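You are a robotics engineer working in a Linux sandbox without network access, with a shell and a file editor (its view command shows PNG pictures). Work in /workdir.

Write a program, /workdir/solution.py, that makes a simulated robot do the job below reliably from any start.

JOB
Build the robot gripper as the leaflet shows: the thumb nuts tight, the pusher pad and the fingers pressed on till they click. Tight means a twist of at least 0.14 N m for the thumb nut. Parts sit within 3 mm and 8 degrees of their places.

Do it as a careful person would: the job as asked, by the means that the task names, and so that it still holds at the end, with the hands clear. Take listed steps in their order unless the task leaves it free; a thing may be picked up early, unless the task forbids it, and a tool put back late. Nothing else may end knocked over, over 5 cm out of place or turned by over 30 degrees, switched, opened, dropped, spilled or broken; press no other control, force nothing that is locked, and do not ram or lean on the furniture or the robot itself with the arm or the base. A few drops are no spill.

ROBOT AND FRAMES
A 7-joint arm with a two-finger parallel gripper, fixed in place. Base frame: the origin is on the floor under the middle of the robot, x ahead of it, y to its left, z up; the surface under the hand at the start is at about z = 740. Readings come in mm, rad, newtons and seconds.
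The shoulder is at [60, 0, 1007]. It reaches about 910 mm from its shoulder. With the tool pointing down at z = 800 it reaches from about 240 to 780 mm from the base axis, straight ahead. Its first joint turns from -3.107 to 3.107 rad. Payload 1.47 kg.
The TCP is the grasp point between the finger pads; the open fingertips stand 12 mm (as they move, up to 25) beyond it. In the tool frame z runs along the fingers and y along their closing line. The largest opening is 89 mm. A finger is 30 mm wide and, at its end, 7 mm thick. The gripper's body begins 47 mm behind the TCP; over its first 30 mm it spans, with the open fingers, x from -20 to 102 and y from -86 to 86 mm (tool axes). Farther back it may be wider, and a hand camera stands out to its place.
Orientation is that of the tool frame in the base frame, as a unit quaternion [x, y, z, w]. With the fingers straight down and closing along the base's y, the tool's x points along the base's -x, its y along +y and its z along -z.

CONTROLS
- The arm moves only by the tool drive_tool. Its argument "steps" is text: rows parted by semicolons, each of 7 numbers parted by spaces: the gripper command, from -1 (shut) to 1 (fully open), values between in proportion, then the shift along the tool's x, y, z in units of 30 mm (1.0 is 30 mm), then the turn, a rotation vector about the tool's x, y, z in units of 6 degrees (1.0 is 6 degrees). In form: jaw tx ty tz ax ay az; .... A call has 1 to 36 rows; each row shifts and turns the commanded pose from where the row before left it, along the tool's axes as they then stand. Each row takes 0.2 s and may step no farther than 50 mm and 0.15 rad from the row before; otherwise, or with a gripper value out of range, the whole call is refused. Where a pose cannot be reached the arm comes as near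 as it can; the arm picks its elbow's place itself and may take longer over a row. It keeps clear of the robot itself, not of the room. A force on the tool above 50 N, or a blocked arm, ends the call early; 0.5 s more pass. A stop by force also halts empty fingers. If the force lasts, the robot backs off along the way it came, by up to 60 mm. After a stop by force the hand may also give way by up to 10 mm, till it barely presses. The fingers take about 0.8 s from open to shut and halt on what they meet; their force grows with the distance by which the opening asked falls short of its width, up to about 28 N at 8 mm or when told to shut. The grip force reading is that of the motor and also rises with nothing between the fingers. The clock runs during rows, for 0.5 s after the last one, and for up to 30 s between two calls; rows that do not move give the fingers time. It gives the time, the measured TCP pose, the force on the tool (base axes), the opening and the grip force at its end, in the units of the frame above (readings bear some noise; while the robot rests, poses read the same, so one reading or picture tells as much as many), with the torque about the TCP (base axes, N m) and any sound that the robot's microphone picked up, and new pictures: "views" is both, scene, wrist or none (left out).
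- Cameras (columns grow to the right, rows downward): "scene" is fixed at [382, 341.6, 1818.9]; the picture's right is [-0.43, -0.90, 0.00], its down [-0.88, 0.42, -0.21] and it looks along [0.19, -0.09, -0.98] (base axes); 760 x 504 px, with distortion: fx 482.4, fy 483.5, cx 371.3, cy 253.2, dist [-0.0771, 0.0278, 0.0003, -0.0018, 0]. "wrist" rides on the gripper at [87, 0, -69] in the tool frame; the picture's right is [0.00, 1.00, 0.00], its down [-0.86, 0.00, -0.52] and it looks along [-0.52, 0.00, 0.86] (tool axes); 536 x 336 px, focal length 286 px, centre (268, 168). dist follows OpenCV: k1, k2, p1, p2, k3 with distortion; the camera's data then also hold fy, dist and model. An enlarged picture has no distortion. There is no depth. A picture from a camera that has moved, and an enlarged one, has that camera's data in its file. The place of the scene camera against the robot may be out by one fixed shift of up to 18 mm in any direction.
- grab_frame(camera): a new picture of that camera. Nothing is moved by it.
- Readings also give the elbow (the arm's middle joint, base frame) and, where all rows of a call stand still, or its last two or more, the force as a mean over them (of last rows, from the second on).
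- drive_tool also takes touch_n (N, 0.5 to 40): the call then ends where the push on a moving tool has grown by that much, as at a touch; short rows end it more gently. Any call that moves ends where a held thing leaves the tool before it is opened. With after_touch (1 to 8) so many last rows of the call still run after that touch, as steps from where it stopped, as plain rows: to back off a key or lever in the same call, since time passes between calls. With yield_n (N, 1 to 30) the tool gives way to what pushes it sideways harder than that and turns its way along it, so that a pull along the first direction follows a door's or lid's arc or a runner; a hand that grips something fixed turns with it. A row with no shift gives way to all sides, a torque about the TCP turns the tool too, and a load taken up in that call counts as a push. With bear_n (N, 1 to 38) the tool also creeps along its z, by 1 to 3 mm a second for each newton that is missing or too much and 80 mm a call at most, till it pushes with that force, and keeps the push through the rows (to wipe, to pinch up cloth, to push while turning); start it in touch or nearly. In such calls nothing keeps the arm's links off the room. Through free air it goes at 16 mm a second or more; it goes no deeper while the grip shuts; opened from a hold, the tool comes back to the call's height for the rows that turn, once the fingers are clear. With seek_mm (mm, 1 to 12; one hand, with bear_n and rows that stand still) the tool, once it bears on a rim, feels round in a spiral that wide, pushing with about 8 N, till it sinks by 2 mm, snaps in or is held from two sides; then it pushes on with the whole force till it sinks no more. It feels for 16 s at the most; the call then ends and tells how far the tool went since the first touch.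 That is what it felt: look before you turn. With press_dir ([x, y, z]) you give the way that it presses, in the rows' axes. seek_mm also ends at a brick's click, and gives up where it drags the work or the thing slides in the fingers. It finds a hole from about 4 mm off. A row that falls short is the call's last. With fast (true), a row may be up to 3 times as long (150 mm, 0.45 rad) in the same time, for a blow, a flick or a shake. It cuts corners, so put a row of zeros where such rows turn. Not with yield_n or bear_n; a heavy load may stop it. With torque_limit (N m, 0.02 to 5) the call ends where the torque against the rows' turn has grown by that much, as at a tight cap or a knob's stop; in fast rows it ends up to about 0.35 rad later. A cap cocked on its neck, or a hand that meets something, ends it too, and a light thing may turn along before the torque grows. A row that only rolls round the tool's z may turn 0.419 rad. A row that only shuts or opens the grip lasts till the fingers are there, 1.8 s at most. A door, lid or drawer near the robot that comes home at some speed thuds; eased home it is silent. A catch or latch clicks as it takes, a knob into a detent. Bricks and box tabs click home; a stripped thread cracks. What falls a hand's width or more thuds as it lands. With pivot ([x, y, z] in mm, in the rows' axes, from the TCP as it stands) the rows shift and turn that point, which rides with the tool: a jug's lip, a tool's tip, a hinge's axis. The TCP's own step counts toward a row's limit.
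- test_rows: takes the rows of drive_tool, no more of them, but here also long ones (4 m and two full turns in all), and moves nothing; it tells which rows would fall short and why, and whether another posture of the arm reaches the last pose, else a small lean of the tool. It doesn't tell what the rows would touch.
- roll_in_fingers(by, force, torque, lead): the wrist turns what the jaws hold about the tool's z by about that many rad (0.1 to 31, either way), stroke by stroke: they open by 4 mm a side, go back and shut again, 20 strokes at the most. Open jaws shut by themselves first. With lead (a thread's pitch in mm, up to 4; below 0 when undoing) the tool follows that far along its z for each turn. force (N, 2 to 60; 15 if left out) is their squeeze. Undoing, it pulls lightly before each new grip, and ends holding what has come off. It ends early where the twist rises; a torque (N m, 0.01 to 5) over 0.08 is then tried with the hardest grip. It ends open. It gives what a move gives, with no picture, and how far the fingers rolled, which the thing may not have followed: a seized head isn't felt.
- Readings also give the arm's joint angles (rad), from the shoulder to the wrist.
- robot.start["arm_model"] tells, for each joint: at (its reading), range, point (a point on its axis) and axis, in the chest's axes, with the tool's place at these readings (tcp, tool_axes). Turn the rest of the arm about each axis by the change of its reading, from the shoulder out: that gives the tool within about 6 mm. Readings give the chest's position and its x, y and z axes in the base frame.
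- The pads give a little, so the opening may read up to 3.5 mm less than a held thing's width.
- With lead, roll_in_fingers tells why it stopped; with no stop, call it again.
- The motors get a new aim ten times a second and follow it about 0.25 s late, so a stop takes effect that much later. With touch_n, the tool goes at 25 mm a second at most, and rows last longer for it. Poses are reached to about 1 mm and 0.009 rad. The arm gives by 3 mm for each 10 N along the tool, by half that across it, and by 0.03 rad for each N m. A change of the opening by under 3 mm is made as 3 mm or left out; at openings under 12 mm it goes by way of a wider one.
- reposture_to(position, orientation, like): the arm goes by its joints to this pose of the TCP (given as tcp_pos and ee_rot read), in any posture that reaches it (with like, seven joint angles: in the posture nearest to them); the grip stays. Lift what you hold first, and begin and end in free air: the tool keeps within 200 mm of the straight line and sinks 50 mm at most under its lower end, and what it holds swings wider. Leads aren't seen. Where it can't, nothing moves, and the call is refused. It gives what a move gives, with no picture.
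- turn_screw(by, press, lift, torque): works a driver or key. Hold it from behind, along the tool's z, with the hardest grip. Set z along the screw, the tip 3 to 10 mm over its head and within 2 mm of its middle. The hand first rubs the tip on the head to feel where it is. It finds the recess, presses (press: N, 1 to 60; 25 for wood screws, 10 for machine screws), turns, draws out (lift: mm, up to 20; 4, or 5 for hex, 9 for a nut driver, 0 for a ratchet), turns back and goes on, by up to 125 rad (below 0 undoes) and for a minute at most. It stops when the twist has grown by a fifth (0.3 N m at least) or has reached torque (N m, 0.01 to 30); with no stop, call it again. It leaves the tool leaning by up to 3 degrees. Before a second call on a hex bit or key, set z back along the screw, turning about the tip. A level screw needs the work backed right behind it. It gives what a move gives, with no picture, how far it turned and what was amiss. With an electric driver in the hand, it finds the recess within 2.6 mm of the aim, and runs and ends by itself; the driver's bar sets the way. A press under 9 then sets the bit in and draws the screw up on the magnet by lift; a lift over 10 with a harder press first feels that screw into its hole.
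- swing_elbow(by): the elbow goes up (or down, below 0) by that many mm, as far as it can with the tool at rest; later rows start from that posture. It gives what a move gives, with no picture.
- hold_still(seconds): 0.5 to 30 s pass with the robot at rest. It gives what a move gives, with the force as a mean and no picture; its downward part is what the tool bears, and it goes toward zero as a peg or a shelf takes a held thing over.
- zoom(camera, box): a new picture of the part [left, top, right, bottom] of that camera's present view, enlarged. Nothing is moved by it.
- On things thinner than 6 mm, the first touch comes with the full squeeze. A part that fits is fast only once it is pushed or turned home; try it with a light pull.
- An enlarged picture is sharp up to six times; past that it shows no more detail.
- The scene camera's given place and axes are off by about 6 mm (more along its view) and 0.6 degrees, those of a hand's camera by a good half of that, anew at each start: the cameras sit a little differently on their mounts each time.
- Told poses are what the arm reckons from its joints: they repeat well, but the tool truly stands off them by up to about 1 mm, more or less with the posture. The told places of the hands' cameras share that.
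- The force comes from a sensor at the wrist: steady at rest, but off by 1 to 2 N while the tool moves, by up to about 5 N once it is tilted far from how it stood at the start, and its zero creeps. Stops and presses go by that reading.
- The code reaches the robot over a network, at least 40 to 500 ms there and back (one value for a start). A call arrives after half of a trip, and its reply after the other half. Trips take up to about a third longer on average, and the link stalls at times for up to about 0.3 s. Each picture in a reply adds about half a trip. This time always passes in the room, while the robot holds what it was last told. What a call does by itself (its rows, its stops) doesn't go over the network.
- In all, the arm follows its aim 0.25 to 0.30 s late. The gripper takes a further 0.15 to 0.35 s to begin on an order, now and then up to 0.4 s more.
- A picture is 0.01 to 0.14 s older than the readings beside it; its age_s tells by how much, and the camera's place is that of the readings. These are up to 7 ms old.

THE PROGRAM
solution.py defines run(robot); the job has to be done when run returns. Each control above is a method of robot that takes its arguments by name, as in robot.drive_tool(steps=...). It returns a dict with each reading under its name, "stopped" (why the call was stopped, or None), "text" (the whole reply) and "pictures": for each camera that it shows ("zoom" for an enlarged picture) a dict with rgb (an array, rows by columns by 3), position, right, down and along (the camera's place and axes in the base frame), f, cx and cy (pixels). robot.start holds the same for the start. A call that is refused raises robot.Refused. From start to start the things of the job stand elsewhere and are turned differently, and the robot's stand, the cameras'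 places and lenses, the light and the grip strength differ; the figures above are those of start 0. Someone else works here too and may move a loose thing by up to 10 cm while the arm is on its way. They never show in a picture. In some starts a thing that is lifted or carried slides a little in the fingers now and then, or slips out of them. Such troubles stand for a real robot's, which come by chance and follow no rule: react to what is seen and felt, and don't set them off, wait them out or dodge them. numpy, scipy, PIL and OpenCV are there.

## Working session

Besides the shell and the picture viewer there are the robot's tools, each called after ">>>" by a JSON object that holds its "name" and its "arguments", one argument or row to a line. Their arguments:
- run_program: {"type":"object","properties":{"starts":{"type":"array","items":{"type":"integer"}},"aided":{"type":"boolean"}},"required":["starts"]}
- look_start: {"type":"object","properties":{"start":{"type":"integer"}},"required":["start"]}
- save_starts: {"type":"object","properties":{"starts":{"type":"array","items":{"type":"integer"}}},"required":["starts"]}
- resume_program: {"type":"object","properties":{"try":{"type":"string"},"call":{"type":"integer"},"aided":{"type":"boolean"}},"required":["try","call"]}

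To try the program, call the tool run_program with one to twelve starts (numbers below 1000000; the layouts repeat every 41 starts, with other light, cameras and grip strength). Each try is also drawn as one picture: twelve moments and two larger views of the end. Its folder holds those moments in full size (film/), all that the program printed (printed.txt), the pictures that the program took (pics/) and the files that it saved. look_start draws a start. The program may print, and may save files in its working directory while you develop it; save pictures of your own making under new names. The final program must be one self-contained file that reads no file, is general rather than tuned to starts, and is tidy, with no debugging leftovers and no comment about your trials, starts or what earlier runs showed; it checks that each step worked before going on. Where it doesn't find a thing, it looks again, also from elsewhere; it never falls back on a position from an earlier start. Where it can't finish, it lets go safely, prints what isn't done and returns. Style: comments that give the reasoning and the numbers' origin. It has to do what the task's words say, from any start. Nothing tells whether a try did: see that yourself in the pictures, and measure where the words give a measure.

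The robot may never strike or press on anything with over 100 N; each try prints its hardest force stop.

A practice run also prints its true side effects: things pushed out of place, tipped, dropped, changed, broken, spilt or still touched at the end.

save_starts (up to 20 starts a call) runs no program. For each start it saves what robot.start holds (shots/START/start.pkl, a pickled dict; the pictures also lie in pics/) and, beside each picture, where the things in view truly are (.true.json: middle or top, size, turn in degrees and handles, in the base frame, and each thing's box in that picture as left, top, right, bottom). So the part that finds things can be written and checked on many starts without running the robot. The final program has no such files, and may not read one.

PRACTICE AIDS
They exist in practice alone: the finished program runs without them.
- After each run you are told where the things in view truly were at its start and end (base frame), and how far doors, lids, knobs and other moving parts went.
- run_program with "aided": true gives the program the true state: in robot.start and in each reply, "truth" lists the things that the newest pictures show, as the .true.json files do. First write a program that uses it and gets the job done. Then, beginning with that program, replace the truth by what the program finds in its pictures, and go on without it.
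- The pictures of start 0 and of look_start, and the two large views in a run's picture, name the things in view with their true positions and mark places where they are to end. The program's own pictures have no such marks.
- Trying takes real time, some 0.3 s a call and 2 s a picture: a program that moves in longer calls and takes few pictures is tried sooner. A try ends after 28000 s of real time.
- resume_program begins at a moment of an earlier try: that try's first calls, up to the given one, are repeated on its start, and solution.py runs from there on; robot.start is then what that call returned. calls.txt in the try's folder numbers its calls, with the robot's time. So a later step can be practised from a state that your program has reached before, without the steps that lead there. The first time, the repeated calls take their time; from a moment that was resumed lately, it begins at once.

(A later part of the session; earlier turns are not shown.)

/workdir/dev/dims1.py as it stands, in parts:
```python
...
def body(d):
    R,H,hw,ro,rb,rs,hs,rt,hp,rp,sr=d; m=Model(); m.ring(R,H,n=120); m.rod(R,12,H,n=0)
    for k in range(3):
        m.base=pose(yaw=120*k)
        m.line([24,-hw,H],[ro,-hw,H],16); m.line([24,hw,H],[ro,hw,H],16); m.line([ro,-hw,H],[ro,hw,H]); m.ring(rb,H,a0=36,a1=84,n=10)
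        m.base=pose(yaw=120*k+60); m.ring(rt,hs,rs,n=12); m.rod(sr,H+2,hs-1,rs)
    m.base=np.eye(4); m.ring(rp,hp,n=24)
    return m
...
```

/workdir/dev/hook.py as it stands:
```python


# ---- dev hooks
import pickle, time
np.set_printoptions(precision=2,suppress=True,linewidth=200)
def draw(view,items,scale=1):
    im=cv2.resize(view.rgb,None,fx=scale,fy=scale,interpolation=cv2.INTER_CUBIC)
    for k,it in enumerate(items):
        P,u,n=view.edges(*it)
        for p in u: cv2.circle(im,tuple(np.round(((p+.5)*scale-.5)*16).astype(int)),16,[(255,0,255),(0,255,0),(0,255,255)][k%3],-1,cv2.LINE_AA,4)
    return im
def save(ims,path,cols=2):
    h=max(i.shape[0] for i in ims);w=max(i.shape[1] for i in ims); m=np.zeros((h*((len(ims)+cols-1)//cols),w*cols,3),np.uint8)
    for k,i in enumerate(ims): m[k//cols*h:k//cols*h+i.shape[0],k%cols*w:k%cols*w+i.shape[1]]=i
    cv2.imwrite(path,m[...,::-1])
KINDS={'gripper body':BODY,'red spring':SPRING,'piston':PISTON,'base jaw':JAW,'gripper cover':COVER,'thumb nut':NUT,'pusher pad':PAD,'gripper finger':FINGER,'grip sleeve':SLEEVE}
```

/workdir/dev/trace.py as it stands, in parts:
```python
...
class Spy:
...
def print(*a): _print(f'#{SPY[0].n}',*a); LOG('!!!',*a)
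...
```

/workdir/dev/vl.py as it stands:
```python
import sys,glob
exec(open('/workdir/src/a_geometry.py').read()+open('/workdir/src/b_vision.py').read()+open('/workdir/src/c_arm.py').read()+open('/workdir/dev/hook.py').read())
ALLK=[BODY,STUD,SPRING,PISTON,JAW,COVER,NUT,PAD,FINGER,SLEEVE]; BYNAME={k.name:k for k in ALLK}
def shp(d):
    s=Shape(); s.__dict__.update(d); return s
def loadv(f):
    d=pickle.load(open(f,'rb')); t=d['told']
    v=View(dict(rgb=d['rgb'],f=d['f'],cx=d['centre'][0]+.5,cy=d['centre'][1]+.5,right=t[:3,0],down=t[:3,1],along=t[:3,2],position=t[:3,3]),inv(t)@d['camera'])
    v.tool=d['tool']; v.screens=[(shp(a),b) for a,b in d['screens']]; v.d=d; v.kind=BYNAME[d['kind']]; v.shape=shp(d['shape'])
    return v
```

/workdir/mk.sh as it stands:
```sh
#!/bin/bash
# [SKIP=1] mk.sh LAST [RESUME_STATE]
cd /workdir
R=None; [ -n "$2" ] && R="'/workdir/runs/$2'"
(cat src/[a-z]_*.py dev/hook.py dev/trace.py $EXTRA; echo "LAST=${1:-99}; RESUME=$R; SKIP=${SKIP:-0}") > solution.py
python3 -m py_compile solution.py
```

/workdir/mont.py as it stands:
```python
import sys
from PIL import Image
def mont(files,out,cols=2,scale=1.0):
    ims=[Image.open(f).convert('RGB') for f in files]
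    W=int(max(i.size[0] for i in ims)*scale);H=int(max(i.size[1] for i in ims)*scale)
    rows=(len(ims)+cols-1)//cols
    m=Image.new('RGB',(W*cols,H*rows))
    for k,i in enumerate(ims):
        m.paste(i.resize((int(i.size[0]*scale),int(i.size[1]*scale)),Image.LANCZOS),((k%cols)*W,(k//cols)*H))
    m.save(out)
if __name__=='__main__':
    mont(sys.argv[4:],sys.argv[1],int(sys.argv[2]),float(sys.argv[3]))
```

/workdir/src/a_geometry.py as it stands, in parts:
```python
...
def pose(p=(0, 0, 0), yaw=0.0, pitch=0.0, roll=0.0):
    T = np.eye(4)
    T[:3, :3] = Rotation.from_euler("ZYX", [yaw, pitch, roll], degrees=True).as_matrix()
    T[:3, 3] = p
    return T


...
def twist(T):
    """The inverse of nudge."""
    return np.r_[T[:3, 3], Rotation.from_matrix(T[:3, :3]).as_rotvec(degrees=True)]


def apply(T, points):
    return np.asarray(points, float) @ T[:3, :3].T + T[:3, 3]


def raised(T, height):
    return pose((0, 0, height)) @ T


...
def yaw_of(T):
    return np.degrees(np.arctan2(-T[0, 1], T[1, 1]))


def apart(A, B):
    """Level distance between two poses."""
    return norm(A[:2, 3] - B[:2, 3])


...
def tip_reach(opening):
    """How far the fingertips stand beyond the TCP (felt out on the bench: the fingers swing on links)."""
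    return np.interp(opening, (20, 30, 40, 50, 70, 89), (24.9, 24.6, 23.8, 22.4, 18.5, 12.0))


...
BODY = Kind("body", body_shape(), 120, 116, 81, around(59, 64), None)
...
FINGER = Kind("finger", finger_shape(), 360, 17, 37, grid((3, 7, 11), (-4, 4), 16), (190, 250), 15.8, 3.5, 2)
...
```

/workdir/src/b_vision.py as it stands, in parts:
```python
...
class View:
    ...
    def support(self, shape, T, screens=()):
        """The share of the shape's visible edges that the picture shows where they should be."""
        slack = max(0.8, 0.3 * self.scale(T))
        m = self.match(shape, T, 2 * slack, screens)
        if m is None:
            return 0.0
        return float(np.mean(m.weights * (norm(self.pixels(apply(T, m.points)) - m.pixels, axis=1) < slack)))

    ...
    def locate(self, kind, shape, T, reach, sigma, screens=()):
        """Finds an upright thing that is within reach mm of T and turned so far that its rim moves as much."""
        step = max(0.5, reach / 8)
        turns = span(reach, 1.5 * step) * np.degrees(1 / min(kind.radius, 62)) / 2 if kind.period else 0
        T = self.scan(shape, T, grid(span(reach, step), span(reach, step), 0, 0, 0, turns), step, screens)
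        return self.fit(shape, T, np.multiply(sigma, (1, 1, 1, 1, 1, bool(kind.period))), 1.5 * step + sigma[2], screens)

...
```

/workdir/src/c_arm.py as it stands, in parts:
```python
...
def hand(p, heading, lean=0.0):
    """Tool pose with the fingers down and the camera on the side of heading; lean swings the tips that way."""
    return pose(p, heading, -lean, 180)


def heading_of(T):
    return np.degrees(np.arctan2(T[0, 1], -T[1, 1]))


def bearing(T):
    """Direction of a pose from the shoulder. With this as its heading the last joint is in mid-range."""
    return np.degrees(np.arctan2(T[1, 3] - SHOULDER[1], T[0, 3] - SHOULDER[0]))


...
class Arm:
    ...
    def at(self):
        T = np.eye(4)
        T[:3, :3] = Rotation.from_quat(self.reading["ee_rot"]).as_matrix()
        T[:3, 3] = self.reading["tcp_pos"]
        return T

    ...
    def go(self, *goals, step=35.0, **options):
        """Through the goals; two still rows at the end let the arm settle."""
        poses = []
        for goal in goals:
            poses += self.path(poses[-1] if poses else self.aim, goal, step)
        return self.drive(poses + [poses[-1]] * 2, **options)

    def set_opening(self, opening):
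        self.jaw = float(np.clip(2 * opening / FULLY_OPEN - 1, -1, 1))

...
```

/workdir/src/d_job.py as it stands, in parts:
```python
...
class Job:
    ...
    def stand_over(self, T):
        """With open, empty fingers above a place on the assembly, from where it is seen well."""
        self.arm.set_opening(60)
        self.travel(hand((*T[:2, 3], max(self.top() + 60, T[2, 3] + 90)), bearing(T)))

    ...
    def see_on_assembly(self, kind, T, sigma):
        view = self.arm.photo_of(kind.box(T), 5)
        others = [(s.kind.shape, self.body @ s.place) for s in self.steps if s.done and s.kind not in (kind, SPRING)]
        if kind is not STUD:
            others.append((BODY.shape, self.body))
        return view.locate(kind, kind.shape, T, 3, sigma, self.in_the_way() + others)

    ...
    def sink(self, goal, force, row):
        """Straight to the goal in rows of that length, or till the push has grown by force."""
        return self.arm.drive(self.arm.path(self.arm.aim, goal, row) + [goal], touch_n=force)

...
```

>>> {"name": "run_program", "arguments": {
  "starts": [1,3,5,6,7,8,9,10]
}}

```text
start 1: the program ran to its end; ended at 848 s after 451 calls; force stops 0; side effects: none; picture: runs/017_start1/film.png
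truly, at the start (base frame, mm): gripper body middle [566.0, 81.0, 780.0], turned 138.0 degrees; red spring middle [634.0, 348.0, 777.0], turned -87.0 degrees; piston middle [554.0, 344.0, 796.0], turned -87.0 degrees; base jaw middle [440.0, 518.0, 779.0], turned -87.0 degrees; grip sleeve middle [493.0, -143.0, 770.0], turned -87.0 degrees; base jaw middle [444.0, 433.0, 779.0], turned -87.0 degrees; grip sleeve middle [498.0, -228.0, 770.0], turned -87.0 degrees; base jaw middle [449.0, 348.0, 779.0], turned -87.0 degrees; grip sleeve middle [503.0, -313.0, 770.0], turned -87.0 degrees; gripper cover middle [577.0, 485.0, 770.0], turned -87.0 degrees; gripper finger middle [413.0, -148.0, 778.0], turned -87.0 degrees; thumb nut middle [573.0, -138.0, 767.0], turned -87.0 degrees; gripper finger middle [418.0, -232.0, 778.0], turned -87.0 degrees; thumb nut middle [578.0, -223.0, 767.0], turned -87.0 degrees; gripper finger middle [423.0, -317.0, 778.0], turned -87.0 degrees; thumb nut middle [582.0, -308.0, 767.0], turned -87.0 degrees
truly, at the end (base frame, mm): gripper body middle [566.0, 81.0, 780.0], turned 138.0 degrees; base jaw middle [555.0, 115.0, 807.0], turned 108.0 degrees; grip sleeve middle [544.0, 56.0, 844.0], turned -22.0 degrees; base jaw middle [542.0, 55.0, 807.0], turned -132.0 degrees; grip sleeve middle [599.0, 75.0, 844.0], turned -73.0 degrees; base jaw middle [601.0, 74.0, 807.0], turned -12.0 degrees; grip sleeve middle [556.0, 113.0, 844.0], turned -124.0 degrees; gripper cover middle [566.0, 81.0, 814.0], turned -102.0 degrees; gripper finger middle [606.0, 73.0, 837.0], turned -14.0 degrees; thumb nut middle [596.0, 115.0, 825.0], turned -18.0 degrees; gripper finger middle [539.0, 51.0, 837.0], turned -133.0 degrees; thumb nut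 middle [580.0, 39.0, 825.0], turned -139.0 degrees; gripper finger middle [554.0, 120.0, 837.0], turned 108.0 degrees; thumb nut middle [522.0, 91.0, 825.0], turned -73.0 degrees; pusher pad middle [566.0, 81.0, 837.0], turned -81.0 degrees; robot gripper leaflet middle [836.0, 120.0, 873.0], turned -99.0 degrees
#69 Setback: the fingers didn't get the jaw.
#267 Setback: the body isn't where it was.

start 3: the program ran to its end; ended at 787 s after 419 calls; force stops 0; side effects: none; picture: runs/017_start3/film.png
truly, at the start (base frame, mm): gripper body middle [487.0, 59.0, 780.0], turned -135.0 degrees; red spring middle [647.0, 324.0, 777.0], turned -72.0 degrees; piston middle [570.0, 300.0, 796.0], turned -72.0 degrees; base jaw middle [416.0, 440.0, 779.0], turned -72.0 degrees; grip sleeve middle [542.0, -173.0, 770.0], turned -99.0 degrees; base jaw middle [441.0, 359.0, 779.0], turned -72.0 degrees; grip sleeve middle [529.0, -257.0, 770.0], turned -99.0 degrees; base jaw middle [467.0, 278.0, 779.0], turned -72.0 degrees; grip sleeve middle [517.0, -341.0, 770.0], turned -99.0 degrees; gripper cover middle [557.0, 442.0, 770.0], turned -72.0 degrees; gripper finger middle [463.0, -161.0, 778.0], turned -99.0 degrees; thumb nut middle [621.0, -184.0, 767.0], turned -99.0 degrees; gripper finger middle [450.0, -245.0, 778.0], turned -99.0 degrees; thumb nut middle [608.0, -269.0, 767.0], turned -99.0 degrees; gripper finger middle [438.0, -329.0, 778.0], turned -99.0 degrees; thumb nut middle [596.0, -353.0, 767.0], turned -99.0 degrees
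truly, at the end (base frame, mm): gripper body middle [487.0, 59.0, 780.0], turned -135.0 degrees; base jaw middle [453.0, 50.0, 807.0], turned -165.0 degrees; grip sleeve middle [496.0, 91.0, 844.0], turned -4.0 degrees; base jaw middle [497.0, 93.0, 807.0], turned 75.0 degrees; grip sleeve middle [512.0, 36.0, 844.0], turned -114.0 degrees; grip sleeve middle [455.0, 50.0, 844.0], turned -51.0 degrees; gripper cover middle [488.0, 59.0, 814.0], turned -135.0 degrees; gripper finger middle [498.0, 98.0, 837.0], turned 75.0 degrees; thumb nut middle [476.0, 16.0, 825.0], turned 9.0 degrees; gripper finger middle [516.0, 31.0, 837.0], turned -46.0 degrees; thumb nut middle [531.0, 71.0, 825.0], turned -51.0 degrees; gripper finger middle [448.0, 48.0, 837.0], turned -165.0 degrees; thumb nut middle [456.0, 91.0, 825.0], turned -115.0 degrees; pusher pad middle [488.0, 59.0, 837.0], turned -152.0 degrees; gripper fittings board middle [529.0, -257.0, 750.0], turned -99.0 degrees; robot gripper leaflet middle [846.0, 44.0, 873.0], turned -88.0 degrees
solution.py:1212: RuntimeWarning: invalid value encountered in arccos
  if view and p: LOG(f'  plan wrist={wrist_turn(p[0]):.0f} lean={np.degrees(np.arccos(-p[0][2,2])):.0f} clutter={view.clutter(step.kind,T,p[0]):.2f}')
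#329 Setback: the finger didn't click.

start 5: the program ran to its end; ended at 802 s after 438 calls; force stops 0; side effects: none; picture: runs/017_start5/film.png
truly, at the start (base frame, mm): gripper body middle [570.0, -70.0, 780.0], turned 88.0 degrees; red spring middle [723.0, 164.0, 777.0], turned -80.0 degrees; piston middle [645.0, 150.0, 796.0], turned -80.0 degrees; base jaw middle [510.0, 309.0, 779.0], turned -80.0 degrees; grip sleeve middle [584.0, -264.0, 770.0], turned -99.0 degrees; base jaw middle [525.0, 225.0, 779.0], turned -80.0 degrees; grip sleeve middle [571.0, -348.0, 770.0], turned -99.0 degrees; base jaw middle [540.0, 141.0, 779.0], turned -80.0 degrees; grip sleeve middle [558.0, -432.0, 770.0], turned -99.0 degrees; gripper cover middle [650.0, 293.0, 770.0], turned -80.0 degrees; gripper finger middle [505.0, -252.0, 778.0], turned -99.0 degrees; thumb nut middle [663.0, -277.0, 767.0], turned -99.0 degrees; gripper finger middle [492.0, -336.0, 778.0], turned -99.0 degrees; thumb nut middle [650.0, -361.0, 767.0], turned -99.0 degrees; gripper finger middle [479.0, -420.0, 778.0], turned -99.0 degrees; thumb nut middle [637.0, -445.0, 767.0], turned -99.0 degrees
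truly, at the end (base frame, mm): gripper body middle [570.0, -71.0, 780.0], turned 87.0 degrees; base jaw middle [587.0, -102.0, 807.0], turned -63.0 degrees; grip sleeve middle [586.0, -101.0, 844.0], turned -128.0 degrees; base jaw middle [590.0, -40.0, 807.0], turned 57.0 degrees; grip sleeve middle [536.0, -69.0, 844.0], turned -69.0 degrees; base jaw middle [534.0, -69.0, 807.0], turned 177.0 degrees; grip sleeve middle [589.0, -42.0, 844.0], turned 0.0 degrees; gripper cover middle [571.0, -71.0, 814.0], turned -153.0 degrees; gripper finger middle [593.0, -36.0, 837.0], turned 58.0 degrees; thumb nut middle [549.0, -31.0, 825.0], turned -130.0 degrees; gripper finger middle [529.0, -69.0, 837.0], turned 177.0 degrees; thumb nut middle [615.0, -73.0, 825.0], turned -70.0 degrees; gripper finger middle [589.0, -107.0, 837.0], turned -63.0 degrees; thumb nut middle [546.0, -109.0, 825.0], turned -9.0 degrees; pusher pad middle [570.0, -70.0, 837.0], turned -42.0 degrees; gripper fittings board middle [571.0, -348.0, 750.0], turned -99.0 degrees
#102 Setback: the jaw slipped out of the fingers.
#134 Setback: the jaw slipped out of the fingers.

start 6: the program ran to its end; ended at 713 s after 381 calls; force stops 0; side effects: none; picture: runs/017_start6/film.png
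truly, at the start (base frame, mm): gripper body middle [636.0, 10.0, 780.0], turned 55.0 degrees; red spring middle [691.0, 201.0, 777.0], turned -104.0 degrees; piston middle [613.0, 220.0, 796.0], turned -104.0 degrees; base jaw middle [554.0, 419.0, 779.0], turned -104.0 degrees; grip sleeve middle [551.0, -239.0, 770.0], turned -80.0 degrees; base jaw middle [534.0, 337.0, 779.0], turned -104.0 degrees; grip sleeve middle [566.0, -323.0, 770.0], turned -80.0 degrees; base jaw middle [514.0, 254.0, 779.0], turned -104.0 degrees; grip sleeve middle [580.0, -406.0, 770.0], turned -80.0 degrees; gripper cover middle [676.0, 349.0, 770.0], turned -104.0 degrees; gripper finger middle [472.0, -253.0, 778.0], turned -80.0 degrees; thumb nut middle [630.0, -225.0, 767.0], turned -80.0 degrees; gripper finger middle [487.0, -337.0, 778.0], turned -80.0 degrees; thumb nut middle [644.0, -309.0, 767.0], turned -80.0 degrees; gripper finger middle [502.0, -420.0, 778.0], turned -80.0 degrees; thumb nut middle [659.0, -393.0, 767.0], turned -80.0 degrees
truly, at the end (base frame, mm): gripper body middle [636.0, 10.0, 780.0], turned 55.0 degrees; base jaw middle [606.0, 31.0, 807.0], turned 145.0 degrees; grip sleeve middle [608.0, 30.0, 844.0], turned -90.0 degrees; base jaw middle [669.0, 25.0, 807.0], turned 25.0 degrees; grip sleeve middle [667.0, 24.0, 844.0], turned -24.0 degrees; base jaw middle [632.0, -25.0, 807.0], turned -95.0 degrees; grip sleeve middle [633.0, -23.0, 844.0], turned 43.0 degrees; gripper cover middle [636.0, 10.0, 814.0], turned 175.0 degrees; gripper finger middle [673.0, 27.0, 837.0], turned 25.0 degrees; thumb nut middle [595.0, -9.0, 825.0], turned -43.0 degrees; gripper finger middle [632.0, -30.0, 837.0], turned -95.0 degrees; thumb nut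 middle [673.0, -16.0, 825.0], turned -91.0 degrees; gripper finger middle [602.0, 34.0, 837.0], turned 145.0 degrees; thumb nut middle [640.0, 55.0, 825.0], turned 35.0 degrees; pusher pad middle [636.0, 10.0, 837.0], turned -50.0 degrees; robot gripper leaflet middle [930.0, -77.0, 873.0], turned -92.0 degrees
#70 Setback: the fingers didn't get the jaw.
solution.py:1212: RuntimeWarning: invalid value encountered in arccos
  if view and p: LOG(f'  plan wrist={wrist_turn(p[0]):.0f} lean={np.degrees(np.arccos(-p[0][2,2])):.0f} clutter={view.clutter(step.kind,T,p[0]):.2f}')

start 7: the program ran to its end; ended at 689 s after 334 calls; force stops 0; side effects: none; picture: runs/017_start7/film.png
truly, at the start (base frame, mm): gripper body middle [511.0, -30.0, 780.0], turned -5.0 degrees; red spring middle [670.0, 187.0, 777.0], turned -100.0 degrees; piston middle [591.0, 201.0, 796.0], turned -100.0 degrees; base jaw middle [519.0, 396.0, 779.0], turned -100.0 degrees; grip sleeve middle [573.0, -247.0, 770.0], turned -102.0 degrees; base jaw middle [504.0, 312.0, 779.0], turned -100.0 degrees; grip sleeve middle [555.0, -330.0, 770.0], turned -102.0 degrees; base jaw middle [490.0, 229.0, 779.0], turned -100.0 degrees; grip sleeve middle [538.0, -413.0, 770.0], turned -102.0 degrees; gripper cover middle [645.0, 333.0, 770.0], turned -100.0 degrees; gripper finger middle [495.0, -230.0, 778.0], turned -102.0 degrees; thumb nut middle [651.0, -264.0, 767.0], turned -102.0 degrees; gripper finger middle [477.0, -313.0, 778.0], turned -102.0 degrees; thumb nut middle [634.0, -347.0, 767.0], turned -102.0 degrees; gripper finger middle [459.0, -397.0, 778.0], turned -102.0 degrees; thumb nut middle [616.0, -430.0, 767.0], turned -102.0 degrees
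truly, at the end (base frame, mm): gripper body middle [510.0, -30.0, 780.0], turned -5.0 degrees; base jaw middle [479.0, -46.0, 807.0], turned -155.0 degrees; grip sleeve middle [513.0, 4.0, 844.0], turned 10.0 degrees; base jaw middle [540.0, -51.0, 807.0], turned -35.0 degrees; grip sleeve middle [481.0, -45.0, 844.0], turned -42.0 degrees; base jaw middle [513.0, 6.0, 807.0], turned 86.0 degrees; grip sleeve middle [539.0, -49.0, 844.0], turned -100.0 degrees; gripper cover middle [511.0, -30.0, 814.0], turned -124.0 degrees; gripper finger middle [514.0, 11.0, 837.0], turned 86.0 degrees; thumb nut middle [473.0, -5.0, 825.0], turned -109.0 degrees; gripper finger middle [474.0, -48.0, 837.0], turned -154.0 degrees; thumb nut middle [551.0, -11.0, 825.0], turned -42.0 degrees; gripper finger middle [545.0, -54.0, 837.0], turned -36.0 degrees; thumb nut middle [507.0, -75.0, 825.0], turned -161.0 degrees; pusher pad middle [511.0, -30.0, 837.0], turned -42.0 degrees; gripper fittings board middle [555.0, -330.0, 750.0], turned -102.0 degrees

start 8: the program ran to its end; ended at 1722 s after 974 calls; force stops 0; side effects: none; picture: runs/017_start8/film.png
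truly, at the start (base frame, mm): gripper body middle [602.0, 82.0, 780.0], turned 78.0 degrees; red spring middle [743.0, 307.0, 777.0], turned -84.0 degrees; piston middle [664.0, 299.0, 796.0], turned -84.0 degrees; base jaw middle [541.0, 467.0, 779.0], turned -84.0 degrees; grip sleeve middle [556.0, -151.0, 770.0], turned -67.0 degrees; base jaw middle [549.0, 383.0, 779.0], turned -84.0 degrees; grip sleeve middle [588.0, -229.0, 770.0], turned -67.0 degrees; base jaw middle [558.0, 298.0, 779.0], turned -84.0 degrees; grip sleeve middle [621.0, -308.0, 770.0], turned -67.0 degrees; gripper cover middle [679.0, 441.0, 770.0], turned -84.0 degrees; gripper finger middle [482.0, -182.0, 778.0], turned -67.0 degrees; thumb nut middle [630.0, -120.0, 767.0], turned -67.0 degrees; gripper finger middle [514.0, -260.0, 778.0], turned -67.0 degrees; thumb nut middle [662.0, -199.0, 767.0], turned -67.0 degrees; gripper finger middle [547.0, -339.0, 778.0], turned -67.0 degrees; thumb nut middle [695.0, -277.0, 767.0], turned -67.0 degrees
truly, at the end (base frame, mm): gripper body middle [602.0, 82.0, 780.0], turned 78.0 degrees; base jaw middle [627.0, 109.0, 807.0], turned 48.0 degrees; grip sleeve middle [556.0, -151.0, 770.0], turned -67.0 degrees; grip sleeve middle [588.0, -229.0, 770.0], turned -67.0 degrees; base jaw middle [613.0, 49.0, 807.0], turned -72.0 degrees; grip sleeve middle [621.0, -308.0, 770.0], turned -67.0 degrees; gripper cover middle [603.0, 83.0, 814.0], turned -162.0 degrees; gripper finger middle [630.0, 113.0, 837.0], turned 48.0 degrees; thumb nut middle [589.0, 125.0, 825.0], turned -130.0 degrees; gripper finger middle [615.0, 44.0, 837.0], turned -72.0 degrees; thumb nut middle [572.0, 49.0, 825.0], turned -54.0 degrees; gripper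 finger middle [563.0, 91.0, 838.0], turned 167.0 degrees; thumb nut middle [646.0, 73.0, 825.0], turned -56.0 degrees; pusher pad middle [603.0, 82.0, 837.0], turned 179.0 degrees; robot gripper leaflet middle [928.0, 104.0, 873.0], turned -87.0 degrees; gripper fittings board middle [588.0, -229.0, 750.0], turned -67.0 degrees
#89 Setback: the body wasn't found.
#179 Setback: the body wasn't found.
#269 Setback: the body wasn't found.
#359 Setback: the body wasn't found.
#533 Setback: the jaw slipped out of the fingers.
#615 Setback: the thumb nut slipped out of the fingers.
#752 Setback: the body isn't where it was.
#818 Setback: the finger didn't click.
#831 Setback: the finger didn't click.
#833 Setback: the body isn't where it was.
#917 Setback: the body wasn't found.
#973 Setback: the body isn't where it was.
#973 Stopped: the finger couldn't be fitted. Not done: finger, finger, sleeve, sleeve, sleeve

start 9: the program ran to its end; ended at 714 s after 338 calls; force stops 0; side effects: none; picture: runs/017_start9/film.png
truly, at the start (base frame, mm): gripper body middle [575.0, 136.0, 780.0], turned -14.0 degrees; red spring middle [633.0, 334.0, 777.0], turned -80.0 degrees; piston middle [554.0, 321.0, 796.0], turned -80.0 degrees; base jaw middle [421.0, 481.0, 779.0], turned -80.0 degrees; grip sleeve middle [537.0, -89.0, 770.0], turned -110.0 degrees; base jaw middle [435.0, 397.0, 779.0], turned -80.0 degrees; grip sleeve middle [508.0, -168.0, 770.0], turned -110.0 degrees; base jaw middle [449.0, 314.0, 779.0], turned -80.0 degrees; grip sleeve middle [478.0, -248.0, 770.0], turned -110.0 degrees; gripper cover middle [561.0, 464.0, 770.0], turned -80.0 degrees; gripper finger middle [462.0, -61.0, 778.0], turned -110.0 degrees; thumb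 nut middle [612.0, -116.0, 767.0], turned -110.0 degrees; gripper finger middle [433.0, -141.0, 778.0], turned -110.0 degrees; thumb nut middle [583.0, -196.0, 767.0], turned -110.0 degrees; gripper finger middle [403.0, -220.0, 778.0], turned -110.0 degrees; thumb nut middle [553.0, -276.0, 767.0], turned -110.0 degrees
truly, at the end (base frame, mm): gripper body middle [575.0, 135.0, 780.0], turned -14.0 degrees; base jaw middle [583.0, 170.0, 807.0], turned 76.0 degrees; grip sleeve middle [537.0, -89.0, 770.0], turned -110.0 degrees; base jaw middle [601.0, 111.0, 807.0], turned -44.0 degrees; grip sleeve middle [508.0, -168.0, 770.0], turned -110.0 degrees; base jaw middle [541.0, 126.0, 807.0], turned -164.0 degrees; grip sleeve middle [478.0, -248.0, 770.0], turned -110.0 degrees; gripper cover middle [575.0, 136.0, 814.0], turned -134.0 degrees; gripper finger middle [585.0, 175.0, 837.0], turned 76.0 degrees; thumb nut middle [542.0, 167.0, 825.0], turned -144.0 degrees; gripper finger middle [433.0, -141.0, 778.0], turned -110.0 degrees; thumb nut middle [618.0, 148.0, 825.0], turned -74.0 degrees; gripper finger middle [536.0, 124.0, 838.0], turned -164.0 degrees; thumb nut middle [564.0, 92.0, 825.0], turned 0.0 degrees; pusher pad middle [575.0, 136.0, 837.0], turned -44.0 degrees; robot gripper leaflet middle [859.0, 93.0, 873.0], turned -90.0 degrees
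#257 Setback: the finger didn't click.
#259 Setback: the body isn't where it was.
#298 Setback: the finger didn't click.
#311 Setback: the finger didn't click.
#324 Setback: the finger didn't click.
#337 Setback: the finger didn't click.
#337 Stopped: the finger couldn't be fitted. Not done: finger, finger, sleeve, sleeve, sleeve

start 10: the program ran to its end; ended at 1186 s after 643 calls; force stops 0; side effects: none; picture: runs/017_start10/film.png
truly, at the start (base frame, mm): gripper body middle [551.0, 18.0, 780.0], turned 40.0 degrees; red spring middle [683.0, 228.0, 777.0], turned -93.0 degrees; piston middle [603.0, 232.0, 796.0], turned -93.0 degrees; base jaw middle [506.0, 417.0, 779.0], turned -93.0 degrees; grip sleeve middle [606.0, -244.0, 770.0], turned -122.0 degrees; base jaw middle [502.0, 332.0, 779.0], turned -93.0 degrees; grip sleeve middle [561.0, -317.0, 770.0], turned -122.0 degrees; base jaw middle [498.0, 247.0, 779.0], turned -93.0 degrees; grip sleeve middle [516.0, -389.0, 770.0], turned -122.0 degrees; gripper cover middle [639.0, 370.0, 770.0], turned -93.0 degrees; gripper finger middle [537.0, -202.0, 778.0], turned -122.0 degrees; thumb nut middle [674.0, -286.0, 767.0], turned -122.0 degrees; gripper finger middle [493.0, -274.0, 778.0], turned -122.0 degrees; thumb nut middle [629.0, -359.0, 767.0], turned -122.0 degrees; gripper finger middle [448.0, -347.0, 778.0], turned -122.0 degrees; thumb nut middle [584.0, -431.0, 767.0], turned -122.0 degrees
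truly, at the end (base frame, mm): gripper body middle [551.0, 18.0, 780.0], turned 40.0 degrees; base jaw middle [529.0, 45.0, 807.0], turned 130.0 degrees; grip sleeve middle [540.0, -14.0, 844.0], turned -48.0 degrees; base jaw middle [539.0, -16.0, 807.0], turned -110.0 degrees; grip sleeve middle [585.0, 24.0, 844.0], turned -12.0 degrees; base jaw middle [587.0, 24.0, 807.0], turned 11.0 degrees; grip sleeve middle [530.0, 43.0, 844.0], turned -170.0 degrees; gripper cover middle [552.0, 18.0, 814.0], turned -80.0 degrees; gripper finger middle [525.0, 49.0, 837.0], turned 130.0 degrees; thumb nut middle [580.0, -16.0, 825.0], turned -150.0 degrees; gripper finger middle [538.0, -21.0, 837.0], turned -110.0 degrees; thumb nut middle [507.0, 10.0, 825.0], turned -80.0 degrees; gripper finger middle [592.0, 25.0, 837.0], turned 11.0 degrees; thumb nut middle [566.0, 60.0, 825.0], turned -10.0 degrees; pusher pad middle [551.0, 18.0, 837.0], turned -113.0 degrees; gripper parts board middle [592.0, 328.0, 755.0], turned -93.0 degrees
solution.py:1212: RuntimeWarning: invalid value encountered in arccos
  if view and p: LOG(f'  plan wrist={wrist_turn(p[0]):.0f} lean={np.degrees(np.arccos(-p[0][2,2])):.0f} clutter={view.clutter(step.kind,T,p[0]):.2f}')
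#85 Setback: the jaw slipped out of the fingers.
#246 Setback: the body isn't where it was.
#351 Setback: the body isn't where it was.
#435 Setback: the body wasn't found.
#546 Setback: the sleeve slipped out of the fingers.
#597 Setback: the sleeve slipped out of the fingers.
```

```bash
cd /workdir; awk '/=== step 11/,0' runs/017_start9/trace.txt | cut -c1-150 | head -60; grep -h "touch_n': 40" runs/017_start*/trace.txt | awk '{print}' | cut -c1-120 | head -0
```

```text
=== step 11 finger at call 231 real 778
  #232 drive 18  t=490 p=[ 402.4 -220.3  860. ] F=[ 0.2  0.5 -0.6] w=25.2  
  v064 finger sup=0.80 at=[ 403.58 -220.54  761.17] yaw=-109.9 d=[-0.71  0.14  0.    0.    0.    0.77] px/mm=4.3
  v065 finger sup=0.50 at=[ 403.61 -220.5   761.17] yaw=70.0 d=[ 0.77 -0.16  0.    0.    0.    0.69] px/mm=4.3
  plan wrist=103 lean=0 clutter=0.00
  #234 drive 11 {'touch_n': 5} t=495 p=[ 403.5 -220.4  789. ] F=[ 0.3  0.6 -0.5] w=25.2  
  #235 drive 1  t=497 p=[ 403.5 -220.5  789.2] F=[ 0.3  0.6 -0.4] w=16.1  
  #236 drive 5  t=498 p=[ 403.7 -220.5  819.3] F=[ 0.3  0.5 -1. ] w=16.1  
  #237 drive 17  t=503 p=[538.1 122.8 911. ] F=[ 0.3  0.5 -0.9] w=16.1  
  v066 finger sup=0.63 at=[537.51 122.54 882.86] yaw=-163.2 d=[ 0.21  0.02  0.    0.15 -0.29  1.01] px/mm=4.3
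  held moved [-0.21  0.02  0.  ] [-0.15 -0.29 -1.01]
  v067 body sup=0.41 at=[575.61 135.47 741.07] yaw=76.3 d=[ 0.11  0.36 -0.09  0.    0.    0.22] px/mm=1.9
  v068 jaw sup=0.66 at=[540.02 125.1  789.02] yaw=-163.8 d=[ 1.17 -0.03 -0.05  0.    0.   -0.07] px/mm=4.5
  #241 drive 3  t=506 p=[535.8 123.8 909.9] F=[ 0.3  0.6 -0.8] w=16.1  
  #242 drive 5  t=508 p=[534.7 123.4 858.4] F=[ 0.4  0.9 -0.9] w=16.1  
  #243 drive 8 {'touch_n': 6} t=511 p=[536.  123.8 848.4] F=[-1.3  0.5  4.9] w=16.1  
  #244 drive 3  t=512 p=[536.1 123.8 848.6] F=[0.3 0.7 0.1] w=16.1  
  #245 drive 1  t=514 p=[536.  123.6 848.5] F=[ 0.2  0.7 -0.5] w=24.8  
  #246 drive 5  t=515 p=[536.6 124.2 873.4] F=[ 0.4  0.6 -0.5] w=24.8  
  #247 drive 3  t=517 p=[534.7 124.  902. ] F=[ 0.5  0.7 -0.7] w=59.5  
  v069 finger sup=0.74 at=[536.33 124.3  821.35] yaw=-164.2 d=[-1.23 -0.26  2.33  0.    0.   -0.4 ] px/mm=5.2
  #249 drive 8  t=520 p=[542.3 125.6 885.7] F=[ 0.3  0.8 -0.5] w=0.0  
  #250 drive 13 {'touch_n': 40} t=524 p=[543.9 126.5 880.3] F=[-1.   0.9 17.2] w=0.0  
  #251 drive 5  t=526 p=[541.7 125.7 883.9] F=[ 0.4  0.6 -0.5] w=0.0  
  #252 drive 15 {'touch_n': 40} t=529 p=[543.9 126.2 880.1] F=[-2.6 -0.3 23.3] w=0.0  
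  #253 drive 6  t=531 p=[540.9 125.4 883.8] F=[ 0.4  0.8 -0.5] w=0.0  
  #254 drive 16 {'touch_n': 40} t=535 p=[544.7 126.7 880.4] F=[-5.7 -0.5 28.8] w=0.0  
  #255 drive 6  t=538 p=[542.5 125.9 883. ] F=[ 0.4  0.8 -0.6] w=0.0  
  #256 drive 3  t=539 p=[542.  125.5 900.8] F=[ 0.4  0.7 -0.6] w=0.0  
  #257 drive 3  t=540 p=[542.4 126.1 925.6] F=[ 0.3  0.9 -0.7] w=59.5  
!!! Setback: the finger didn't click.
=== retry at call 257
  #258 drive 5  t=542 p=[536.  123.6 916.6] F=[ 0.3  0.7 -0.5] w=59.5  
  v070 body sup=0.34 at=[574.84 135.42 740.32] yaw=76.7 d=[-0.22  0.74 -0.85  0.    0.    0.43] px/mm=1.9
!!! Setback: the body isn't where it was.
=== retry at call 259
  #260 drive 5  t=545 p=[ 535.7  124.  1000. ] F=[ 0.3  0.9 -0.4] w=59.5  
  #261 repos   t=547 p=[ 416.5  129.6 1065. ] F=[ 0.4  0.7 -0.9] w=59.5  
  #262 drive 7  t=549 p=[ 336.6  249.4 1065.3] F=[ 0.4  0.5 -0.9] w=88.3  
  #264 drive 9  t=552 p=[ 430.    38.7 1065.2] F=[ 0.2  0.7 -0.8] w=88.3  
  #266 drive 9  t=555 p=[ 381.5 -186.1 1064.9] F=[ 0.2  1.  -0.6] w=88.3  
  #268 drive 7  t=558 p=[ 498.3 -274.  1064.7] F=[ 0.2  1.  -0.6] w=88.3  
  #270 drive 9  t=561 p=[ 572.5  -63.1 1065.6] F=[ 0.4  0.9 -0.7] w=88.3  
  #272 drive 9  t=564 p=[ 548.7  167.9 1066. ] F=[ 0.4  0.4 -0.7] w=88.3  
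  #274 drive 9  t=567 p=[ 425.4  365.9 1066. ] F=[ 0.5  0.5 -0.7] w=88.3  
  #276 drive 7  t=570 p=[ 548.2  439.7 1065.3] F=[ 0.4  0.6 -0.9] w=88.3  
  #278 drive 10  t=574 p=[ 681.3  213.3 1064.4] F=[ 0.3  0.7 -0.7] w=88.3  
  #280 drive 10  t=577 p=[ 714.7  -46.3 1064.1] F=[ 0.5  0.9 -0.7] w=88.3  
  #282 drive 10  t=580 p=[ 644.1 -298.4 1065.1] F=[ 0.5  1.  -0.7] w=88.3  
  #284 drive 18  t=605 p=[573.5 134.8 915.7] F=[ 0.4  0.8 -0.4] w=59.5  
  v071 body sup=0.40 at=[575.73 135.49 741.08] yaw=76.7 d=[ 0.83 -1.01 -0.08  0.    0.    0.46] px/mm=2.2
  #286 drive 6  t=608 p=[536.4 124.  916. ] F=[ 0.5  0.9 -0.5] w=59.5  
  v072 body sup=0.38 at=[575.61 135.68 740.95] yaw=76.5 d=[ 0.16  0.16 -0.21  0.    0.   -0.17] px/mm=1.9
  v073 jaw sup=0.24 at=[540.77 124.02 788.96] yaw=-163.3 d=[0.82 1.29 0.01 0.   0.   0.18] px/mm=4.6
  v074 finger sup=0.71 at=[535.87 124.08 820.93] yaw=-163.9 d=[ 0.51 -0.16  1.97  0.    0.   -0.36] px/mm=5.3
  #290 drive 8  t=612 p=[543.1 125.7 886. ] F=[ 0.6  0.7 -0.6] w=0.0  
  #291 drive 14 {'touch_n': 40} t=616 p=[545.5 126.7 880.4] F=[-0.9  0.2 16.9] w=0.0  
  #292 drive 5  t=617 p=[543.6 126.4 883.6] F=[ 0.5  0.8 -0.5] w=0.0  
  #293 drive 15 {'touch_n': 40} t=621 p=[546.3 126.6 880.3] F=[-1.7 -0.2 23.1] w=0.0  
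  #294 drive 6  t=623 p=[543.3 126.1 884.2] F=[ 0.6  0.8 -0.5] w=0.0  
```

```bash
cd /workdir && for s in 1 3 5 6 7 8 9 10; do echo "s$s: $(awk '/=== step/{st=$4} /touch_n.: 40/{gsub(/.*F=\[ */,""); gsub(/\] w=0.0/,""); printf "%s[%s] ", substr(st,1,1), $0}' runs/017_start$s/trace.txt | sed "s/\['heard: snap'\]/SNAP/g; s/stopped in row [0-9]*: //g; s/  */ /g" | cut -c1-400)"; done; for s in 1 3 5 6 7 8 9 10; do echo "s$s body sup: $(grep -o 'body sup=[0-9.]*' runs/017_start$s/trace.txt | cut -d= -f2 | sed 's/0\.//' | tr '\n' ' ')"; done
```

```text
s1: p[-4.1 0.5 18. SNAP] f[-3. 1.3 17.3 ] f[-3.9 1. 23.1 ] f[-6.3 0.3 27.1 SNAP] f[-6.2 -0.2 18.4 SNAP] f[-4.3 0.4 17. SNAP] 
s3: p[-6.3 -2.5 21.9 SNAP] f[-6. -0.5 21. SNAP] f[-6.2 -2.2 21.1 SNAP] f[-3.9 -0.3 22.9 ] f[-4.7 0. 27.8 ] f[-5.9 0.3 33.2 ] f[-3.9 0.4 22.8 ] f[-2.8 0.8 27. ] 
s5: p[-3.9 -0.1 18. SNAP] f[-4.6 -0.3 17.3 SNAP] f[-3.5 1.3 19.1 ] f[-4.5 1.4 24.1 SNAP] f[-5.8 1. 19. SNAP] 
s6: p[-6. -0.6 18.8 ] p[-4. -1.2 22.4 SNAP] f[-4.1 0.1 18.8 SNAP] f[-5.7 -1.6 18.5 SNAP] f[-2.2 -1.9 18.6 ] f[-5.2 -1.6 23.6 SNAP] 
s7: p[-4.7 -0.3 19.3 SNAP] f[-5.4 -0.8 21. SNAP] f[-2.5 1.9 20. ] f[-5. 0.9 27.1 ] f[-6.1 2.2 32.5 ] f[-5.4 0.6 18.6 SNAP] 
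s8: p[-4.5 0. 18.1 ] p[-9.7 0. 25.2 SNAP] f[-5.4 0.9 18.2 SNAP] f[-6.1 -0.4 18. SNAP] f[-1.8 0.1 17.5 ] f[-3.9 -1.7 22.3 ] f[-3.5 -1.8 24.9 ] f[-0.9 -0.5 16. ] f[-2.3 -1.2 22. ] f[-4.6 -2. 27.1 ] 
s9: p[-5.1 0. 18.1 SNAP] f[-3.8 -0.2 16.3 SNAP] f[-1. 0.9 17.2 ] f[-2.6 -0.3 23.3 ] f[-5.7 -0.5 28.8 ] f[-0.9 0.2 16.9 ] f[-1.7 -0.2 23.1 ] f[-4.5 -0.8 28.6 ] f[-1.1 0.6 17. ] f[-2.1 0.1 23.2 ] f[-4.3 -0.7 26.5 ] f[-1. 0.3 17.2 ] f[-1.6 -0.2 23.2 ] f[-2.4 -0.7 24.7 ] f[-1.3 0.4 18.9 ] f[-1.6 0.1 23.3 ] f[-2.1 -0.4 26.4 ] 
s10: p[-6.6 -0.9 19.5 SNAP] f[-4.2 -1.5 19.8 SNAP] f[-5.8 -1.5 20. SNAP] f[-6.2 -0.9 18.9 SNAP] 
s1 body sup: 1.00 89 92 93 88 90 85 86 79 78 80 53 55 62 41 33 49 49 49 36 39 46 41 41 39 44 48 48 44 53 
s3 body sup: 99 95 90 92 90 90 88 79 80 83 65 58 61 55 41 47 44 47 42 46 48 42 42 47 42 41 
s5 body sup: 86 84 81 99 96 91 93 91 90 88 83 74 71 84 82 81 65 57 58 52 47 47 49 55 48 46 45 50 48 51 
s6 body sup: 74 74 74 87 83 85 88 88 86 72 73 75 72 69 47 50 57 40 35 44 40 43 35 36 36 42 41 43 
s7 body sup: 92 85 87 88 93 89 68 72 79 67 59 51 50 44 40 42 41 48 42 39 36 40 47 40 
s8 body sup: 99 89 94 1.00 89 94 99 89 93 98 88 92 98 89 93 98 89 94 1.00 90 93 1.00 89 93 1.00 89 91 98 89 92 1.00 90 93 1.00 90 92 99 90 94 1.00 90 92 99 89 90 93 87 93 88 91 86 74 77 74 61 55 52 58 52 50 47 44 51 33 37 39 51 36 33 50 48 42 34 50 49 39 34 48 48 42 35 35 49 49 36 36 31 
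s9 body sup: 98 96 93 94 96 95 69 67 66 81 62 63 55 44 38 40 45 41 34 40 38 37 37 38 
s10 body sup: 95 87 87 90 88 88 85 78 73 71 79 68 63 64 43 34 44 44 44 37 37 45 37 48 37 42 33 50 48 54 35 48 54 50 34 52 48 46 32 49 49 54 33 48 53 50 34 50 54 50 36 40 47 44 41 44 52 
```

```bash
cd /workdir && grep -m6 "body sup" runs/017_start8/trace.txt | cut -c1-120; python3 mont.py /tmp/m.png 3 0.9 runs/017_start9/v0{67,69,70,73,74}.jpg runs/017_start6/v052.jpg
```

```text
  v001 body sup=0.99 at=[603.72  87.8  741.5 ] yaw=47.8 d=[0.28 0.77 1.5  0.   0.   0.09] px/mm=1.7
  v002 body sup=0.89 at=[601.59  87.03 739.96] yaw=47.8 d=[-1.46 -0.02 -0.13 -0.   -0.   -0.04] px/mm=1.9
  v003 body sup=0.94 at=[599.41  78.18 742.6 ] yaw=48.1 d=[-6.99 -4.8   0.15  0.    0.   -0.03] px/mm=1.9
  v004 body sup=1.00 at=[600.29  87.62 741.76] yaw=168.1 d=[-0.2  -0.77  1.76  0.    0.    0.05] px/mm=1.7
  v005 body sup=0.89 at=[601.13  87.25 740.07] yaw=167.8 d=[ 0.73  1.16 -0.02  0.   -0.   -0.09] px/mm=1.9
  v006 body sup=0.94 at=[599.21  78.93 742.37] yaw=168.0 d=[ 0.27  8.25  0.31  0.   -0.   -0.01] px/mm=1.9
```

View /tmp/m.png

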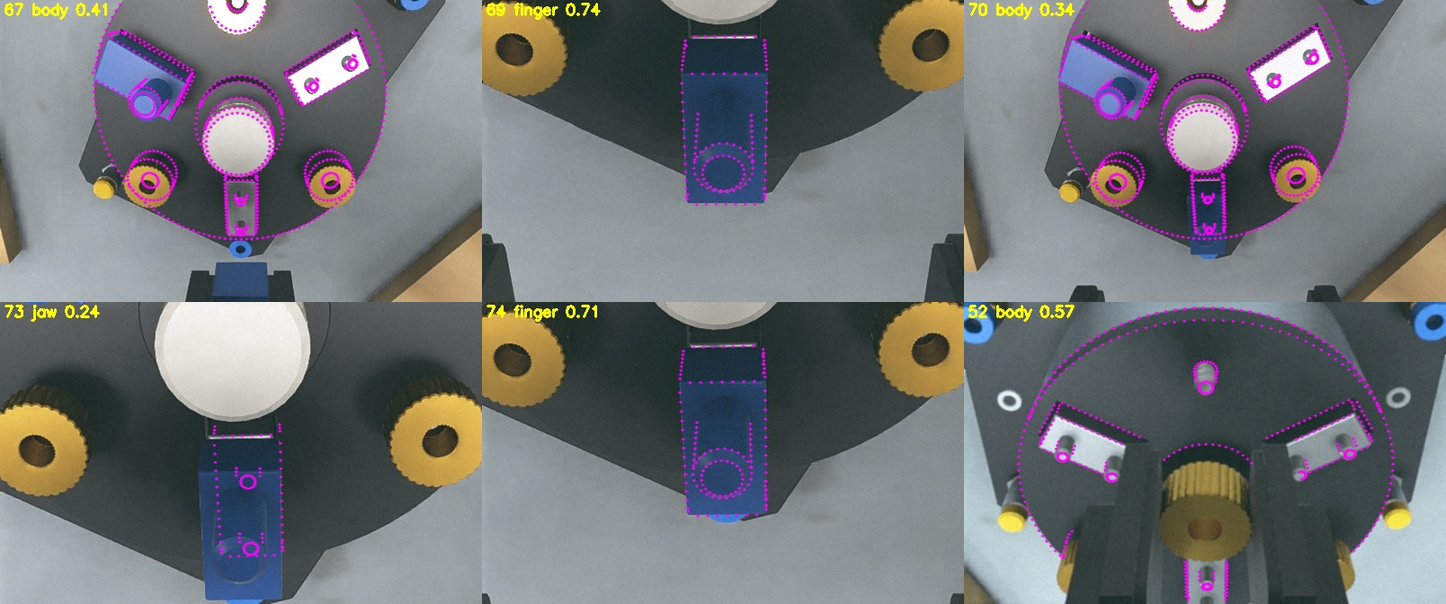

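```bash
cd /workdir && cat > dev/t5.py <<'EOF'
exec(open('/workdir/dev/vl.py').read())
rng=np.random.default_rng(0); R=[]
for s in (1,6,8,9,10):
    fs=sorted(glob.glob(f'runs/017_start{s}/v*.pkl'))
    for f in fs[::3]:
        d=pickle.load(open(f,'rb'))
        if d['kind']!='body' or d['reach']!=5: continue
        v=loadv(f); t=v.support(v.shape,d['pose']); w=[]
        for k in range(4):
            a=rng.uniform(0,6.28); r=(10,20,40,80)[k]
            W=pose((r*np.cos(a),r*np.sin(a),0))@d['pose']
            o=v.locate(BODY,v.shape,W,5,(2,2,.3,0,0,2)); w.append(o.support if apart(o.pose,d['pose'])>2 else 0)
        R.append([t,*w])
R=np.array(R); print(len(R)); print(np.sort(R[:,0])[:12]); print(R[:,1:].max(0),np.percentile(R[:,1:],90,axis=0)); print(np.sort(R[:,1:].max(1)/R[:,0])[-8:])
EOF
python3 dev/t5.py
cat > dev/x1.py <<'EOF'

def run(robot):
    SPY[0]=Spy(robot); job=Job(SPY[0]); arm=job.arm; step=job.steps[11]
    job.body=job.body if job.body is not None else None
    seat=job.body@step.place
    job.stand_over(seat)
    s=job.see_on_assembly(FINGER,seat,(1,1,2,3,3,2)); T=pose((*s.pose[:2,3],seat[2,3]),yaw_of(s.pose)); print(twist(inv(seat)@s.pose))
    top = hand(apply(T, (-7, 0, 37 + tip_reach(0))), heading_of(arm.aim))
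    way = apply(pose(yaw=bearing(top)), (-0.3, 0, -1))+0.15*T[:3,0]
    arm.set_opening(0); arm.go(raised(top, 30), raised(top, 5), step=8)
    for depth in (7,10,13,16.5,19):
        if not arm.clicked:
            job.sink(pose(depth * way) @ top, 40, 1.5); print(depth,arm.reading['ft_force'],arm.reading['ft_torque'],arm.at[:3,3]-top[:3,3],arm.clicked)
            arm.go(raised(top, 3), step=6)
EOF
EXTRA=dev/x1.py SKIP=1 ./mk.sh 99 017_start9/retry257.pkl
```

```text
49
[0.31 0.33 0.33 0.34 0.34 0.35 0.35 0.35 0.35 0.36 0.36 0.38]
[0.31 0.23 0.15 0.21] [0.2  0.13 0.11 0.14]
[0.4  0.41 0.41 0.45 0.48 0.48 0.49 0.52]
```

>>> {"name": "resume_program", "arguments": {
  "try": "017_start9",
  "call": 257
}}

```text
start 9: the program ran to its end; ended at 560 s after 9 calls; force stops 0; side effects: none; picture: runs/018_start9/film.png
truly, at the start (base frame, mm): gripper body middle [575.0, 136.0, 780.0], turned -14.0 degrees; red spring middle [633.0, 334.0, 777.0], turned -80.0 degrees; piston middle [554.0, 321.0, 796.0], turned -80.0 degrees; base jaw middle [421.0, 481.0, 779.0], turned -80.0 degrees; grip sleeve middle [537.0, -89.0, 770.0], turned -110.0 degrees; base jaw middle [435.0, 397.0, 779.0], turned -80.0 degrees; grip sleeve middle [508.0, -168.0, 770.0], turned -110.0 degrees; base jaw middle [449.0, 314.0, 779.0], turned -80.0 degrees; grip sleeve middle [478.0, -248.0, 770.0], turned -110.0 degrees; gripper cover middle [561.0, 464.0, 770.0], turned -80.0 degrees; gripper finger middle [462.0, -61.0, 778.0], turned -110.0 degrees; thumb nut middle [612.0, -116.0, 767.0], turned -110.0 degrees; gripper finger middle [433.0, -141.0, 778.0], turned -110.0 degrees; thumb nut middle [583.0, -196.0, 767.0], turned -110.0 degrees; gripper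 finger middle [403.0, -220.0, 778.0], turned -110.0 degrees; thumb nut middle [553.0, -276.0, 767.0], turned -110.0 degrees
truly, at the end (base frame, mm): gripper body middle [575.0, 135.0, 780.0], turned -14.0 degrees; base jaw middle [583.0, 170.0, 807.0], turned 76.0 degrees; grip sleeve middle [537.0, -89.0, 770.0], turned -110.0 degrees; base jaw middle [601.0, 111.0, 807.0], turned -44.0 degrees; grip sleeve middle [508.0, -168.0, 770.0], turned -110.0 degrees; base jaw middle [540.0, 125.0, 807.0], turned -164.0 degrees; grip sleeve middle [478.0, -248.0, 770.0], turned -110.0 degrees; gripper cover middle [575.0, 136.0, 814.0], turned -134.0 degrees; gripper finger middle [585.0, 175.0, 837.0], turned 76.0 degrees; thumb nut middle [542.0, 167.0, 825.0], turned -144.0 degrees; gripper finger middle [433.0, -141.0, 778.0], turned -110.0 degrees; thumb nut middle [618.0, 148.0, 825.0], turned -74.0 degrees; gripper finger middle [535.0, 124.0, 837.0], turned -165.0 degrees; thumb nut middle [564.0, 92.0, 825.0], turned 0.0 degrees; pusher pad middle [575.0, 136.0, 837.0], turned -44.0 degrees; robot gripper leaflet middle [859.0, 93.0, 873.0], turned -90.0 degrees
#259 [-0.19  0.21  2.42  0.43  0.51 -0.2 ]
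#261 7 [0.8, 1.2, 9.4] [-0.09, 0.06, 0.01] [ 0.08  0.42 -0.47] False
#263 10 [1.9, 1.0, 13.4] [-0.08, 0.01, 0.03] [-0.32  0.12 -0.47] False
#265 13 [0.3, 0.5, 16.0] [-0.1, 0.05, 0.01] [-1.42 -0.08 -1.17] True
```

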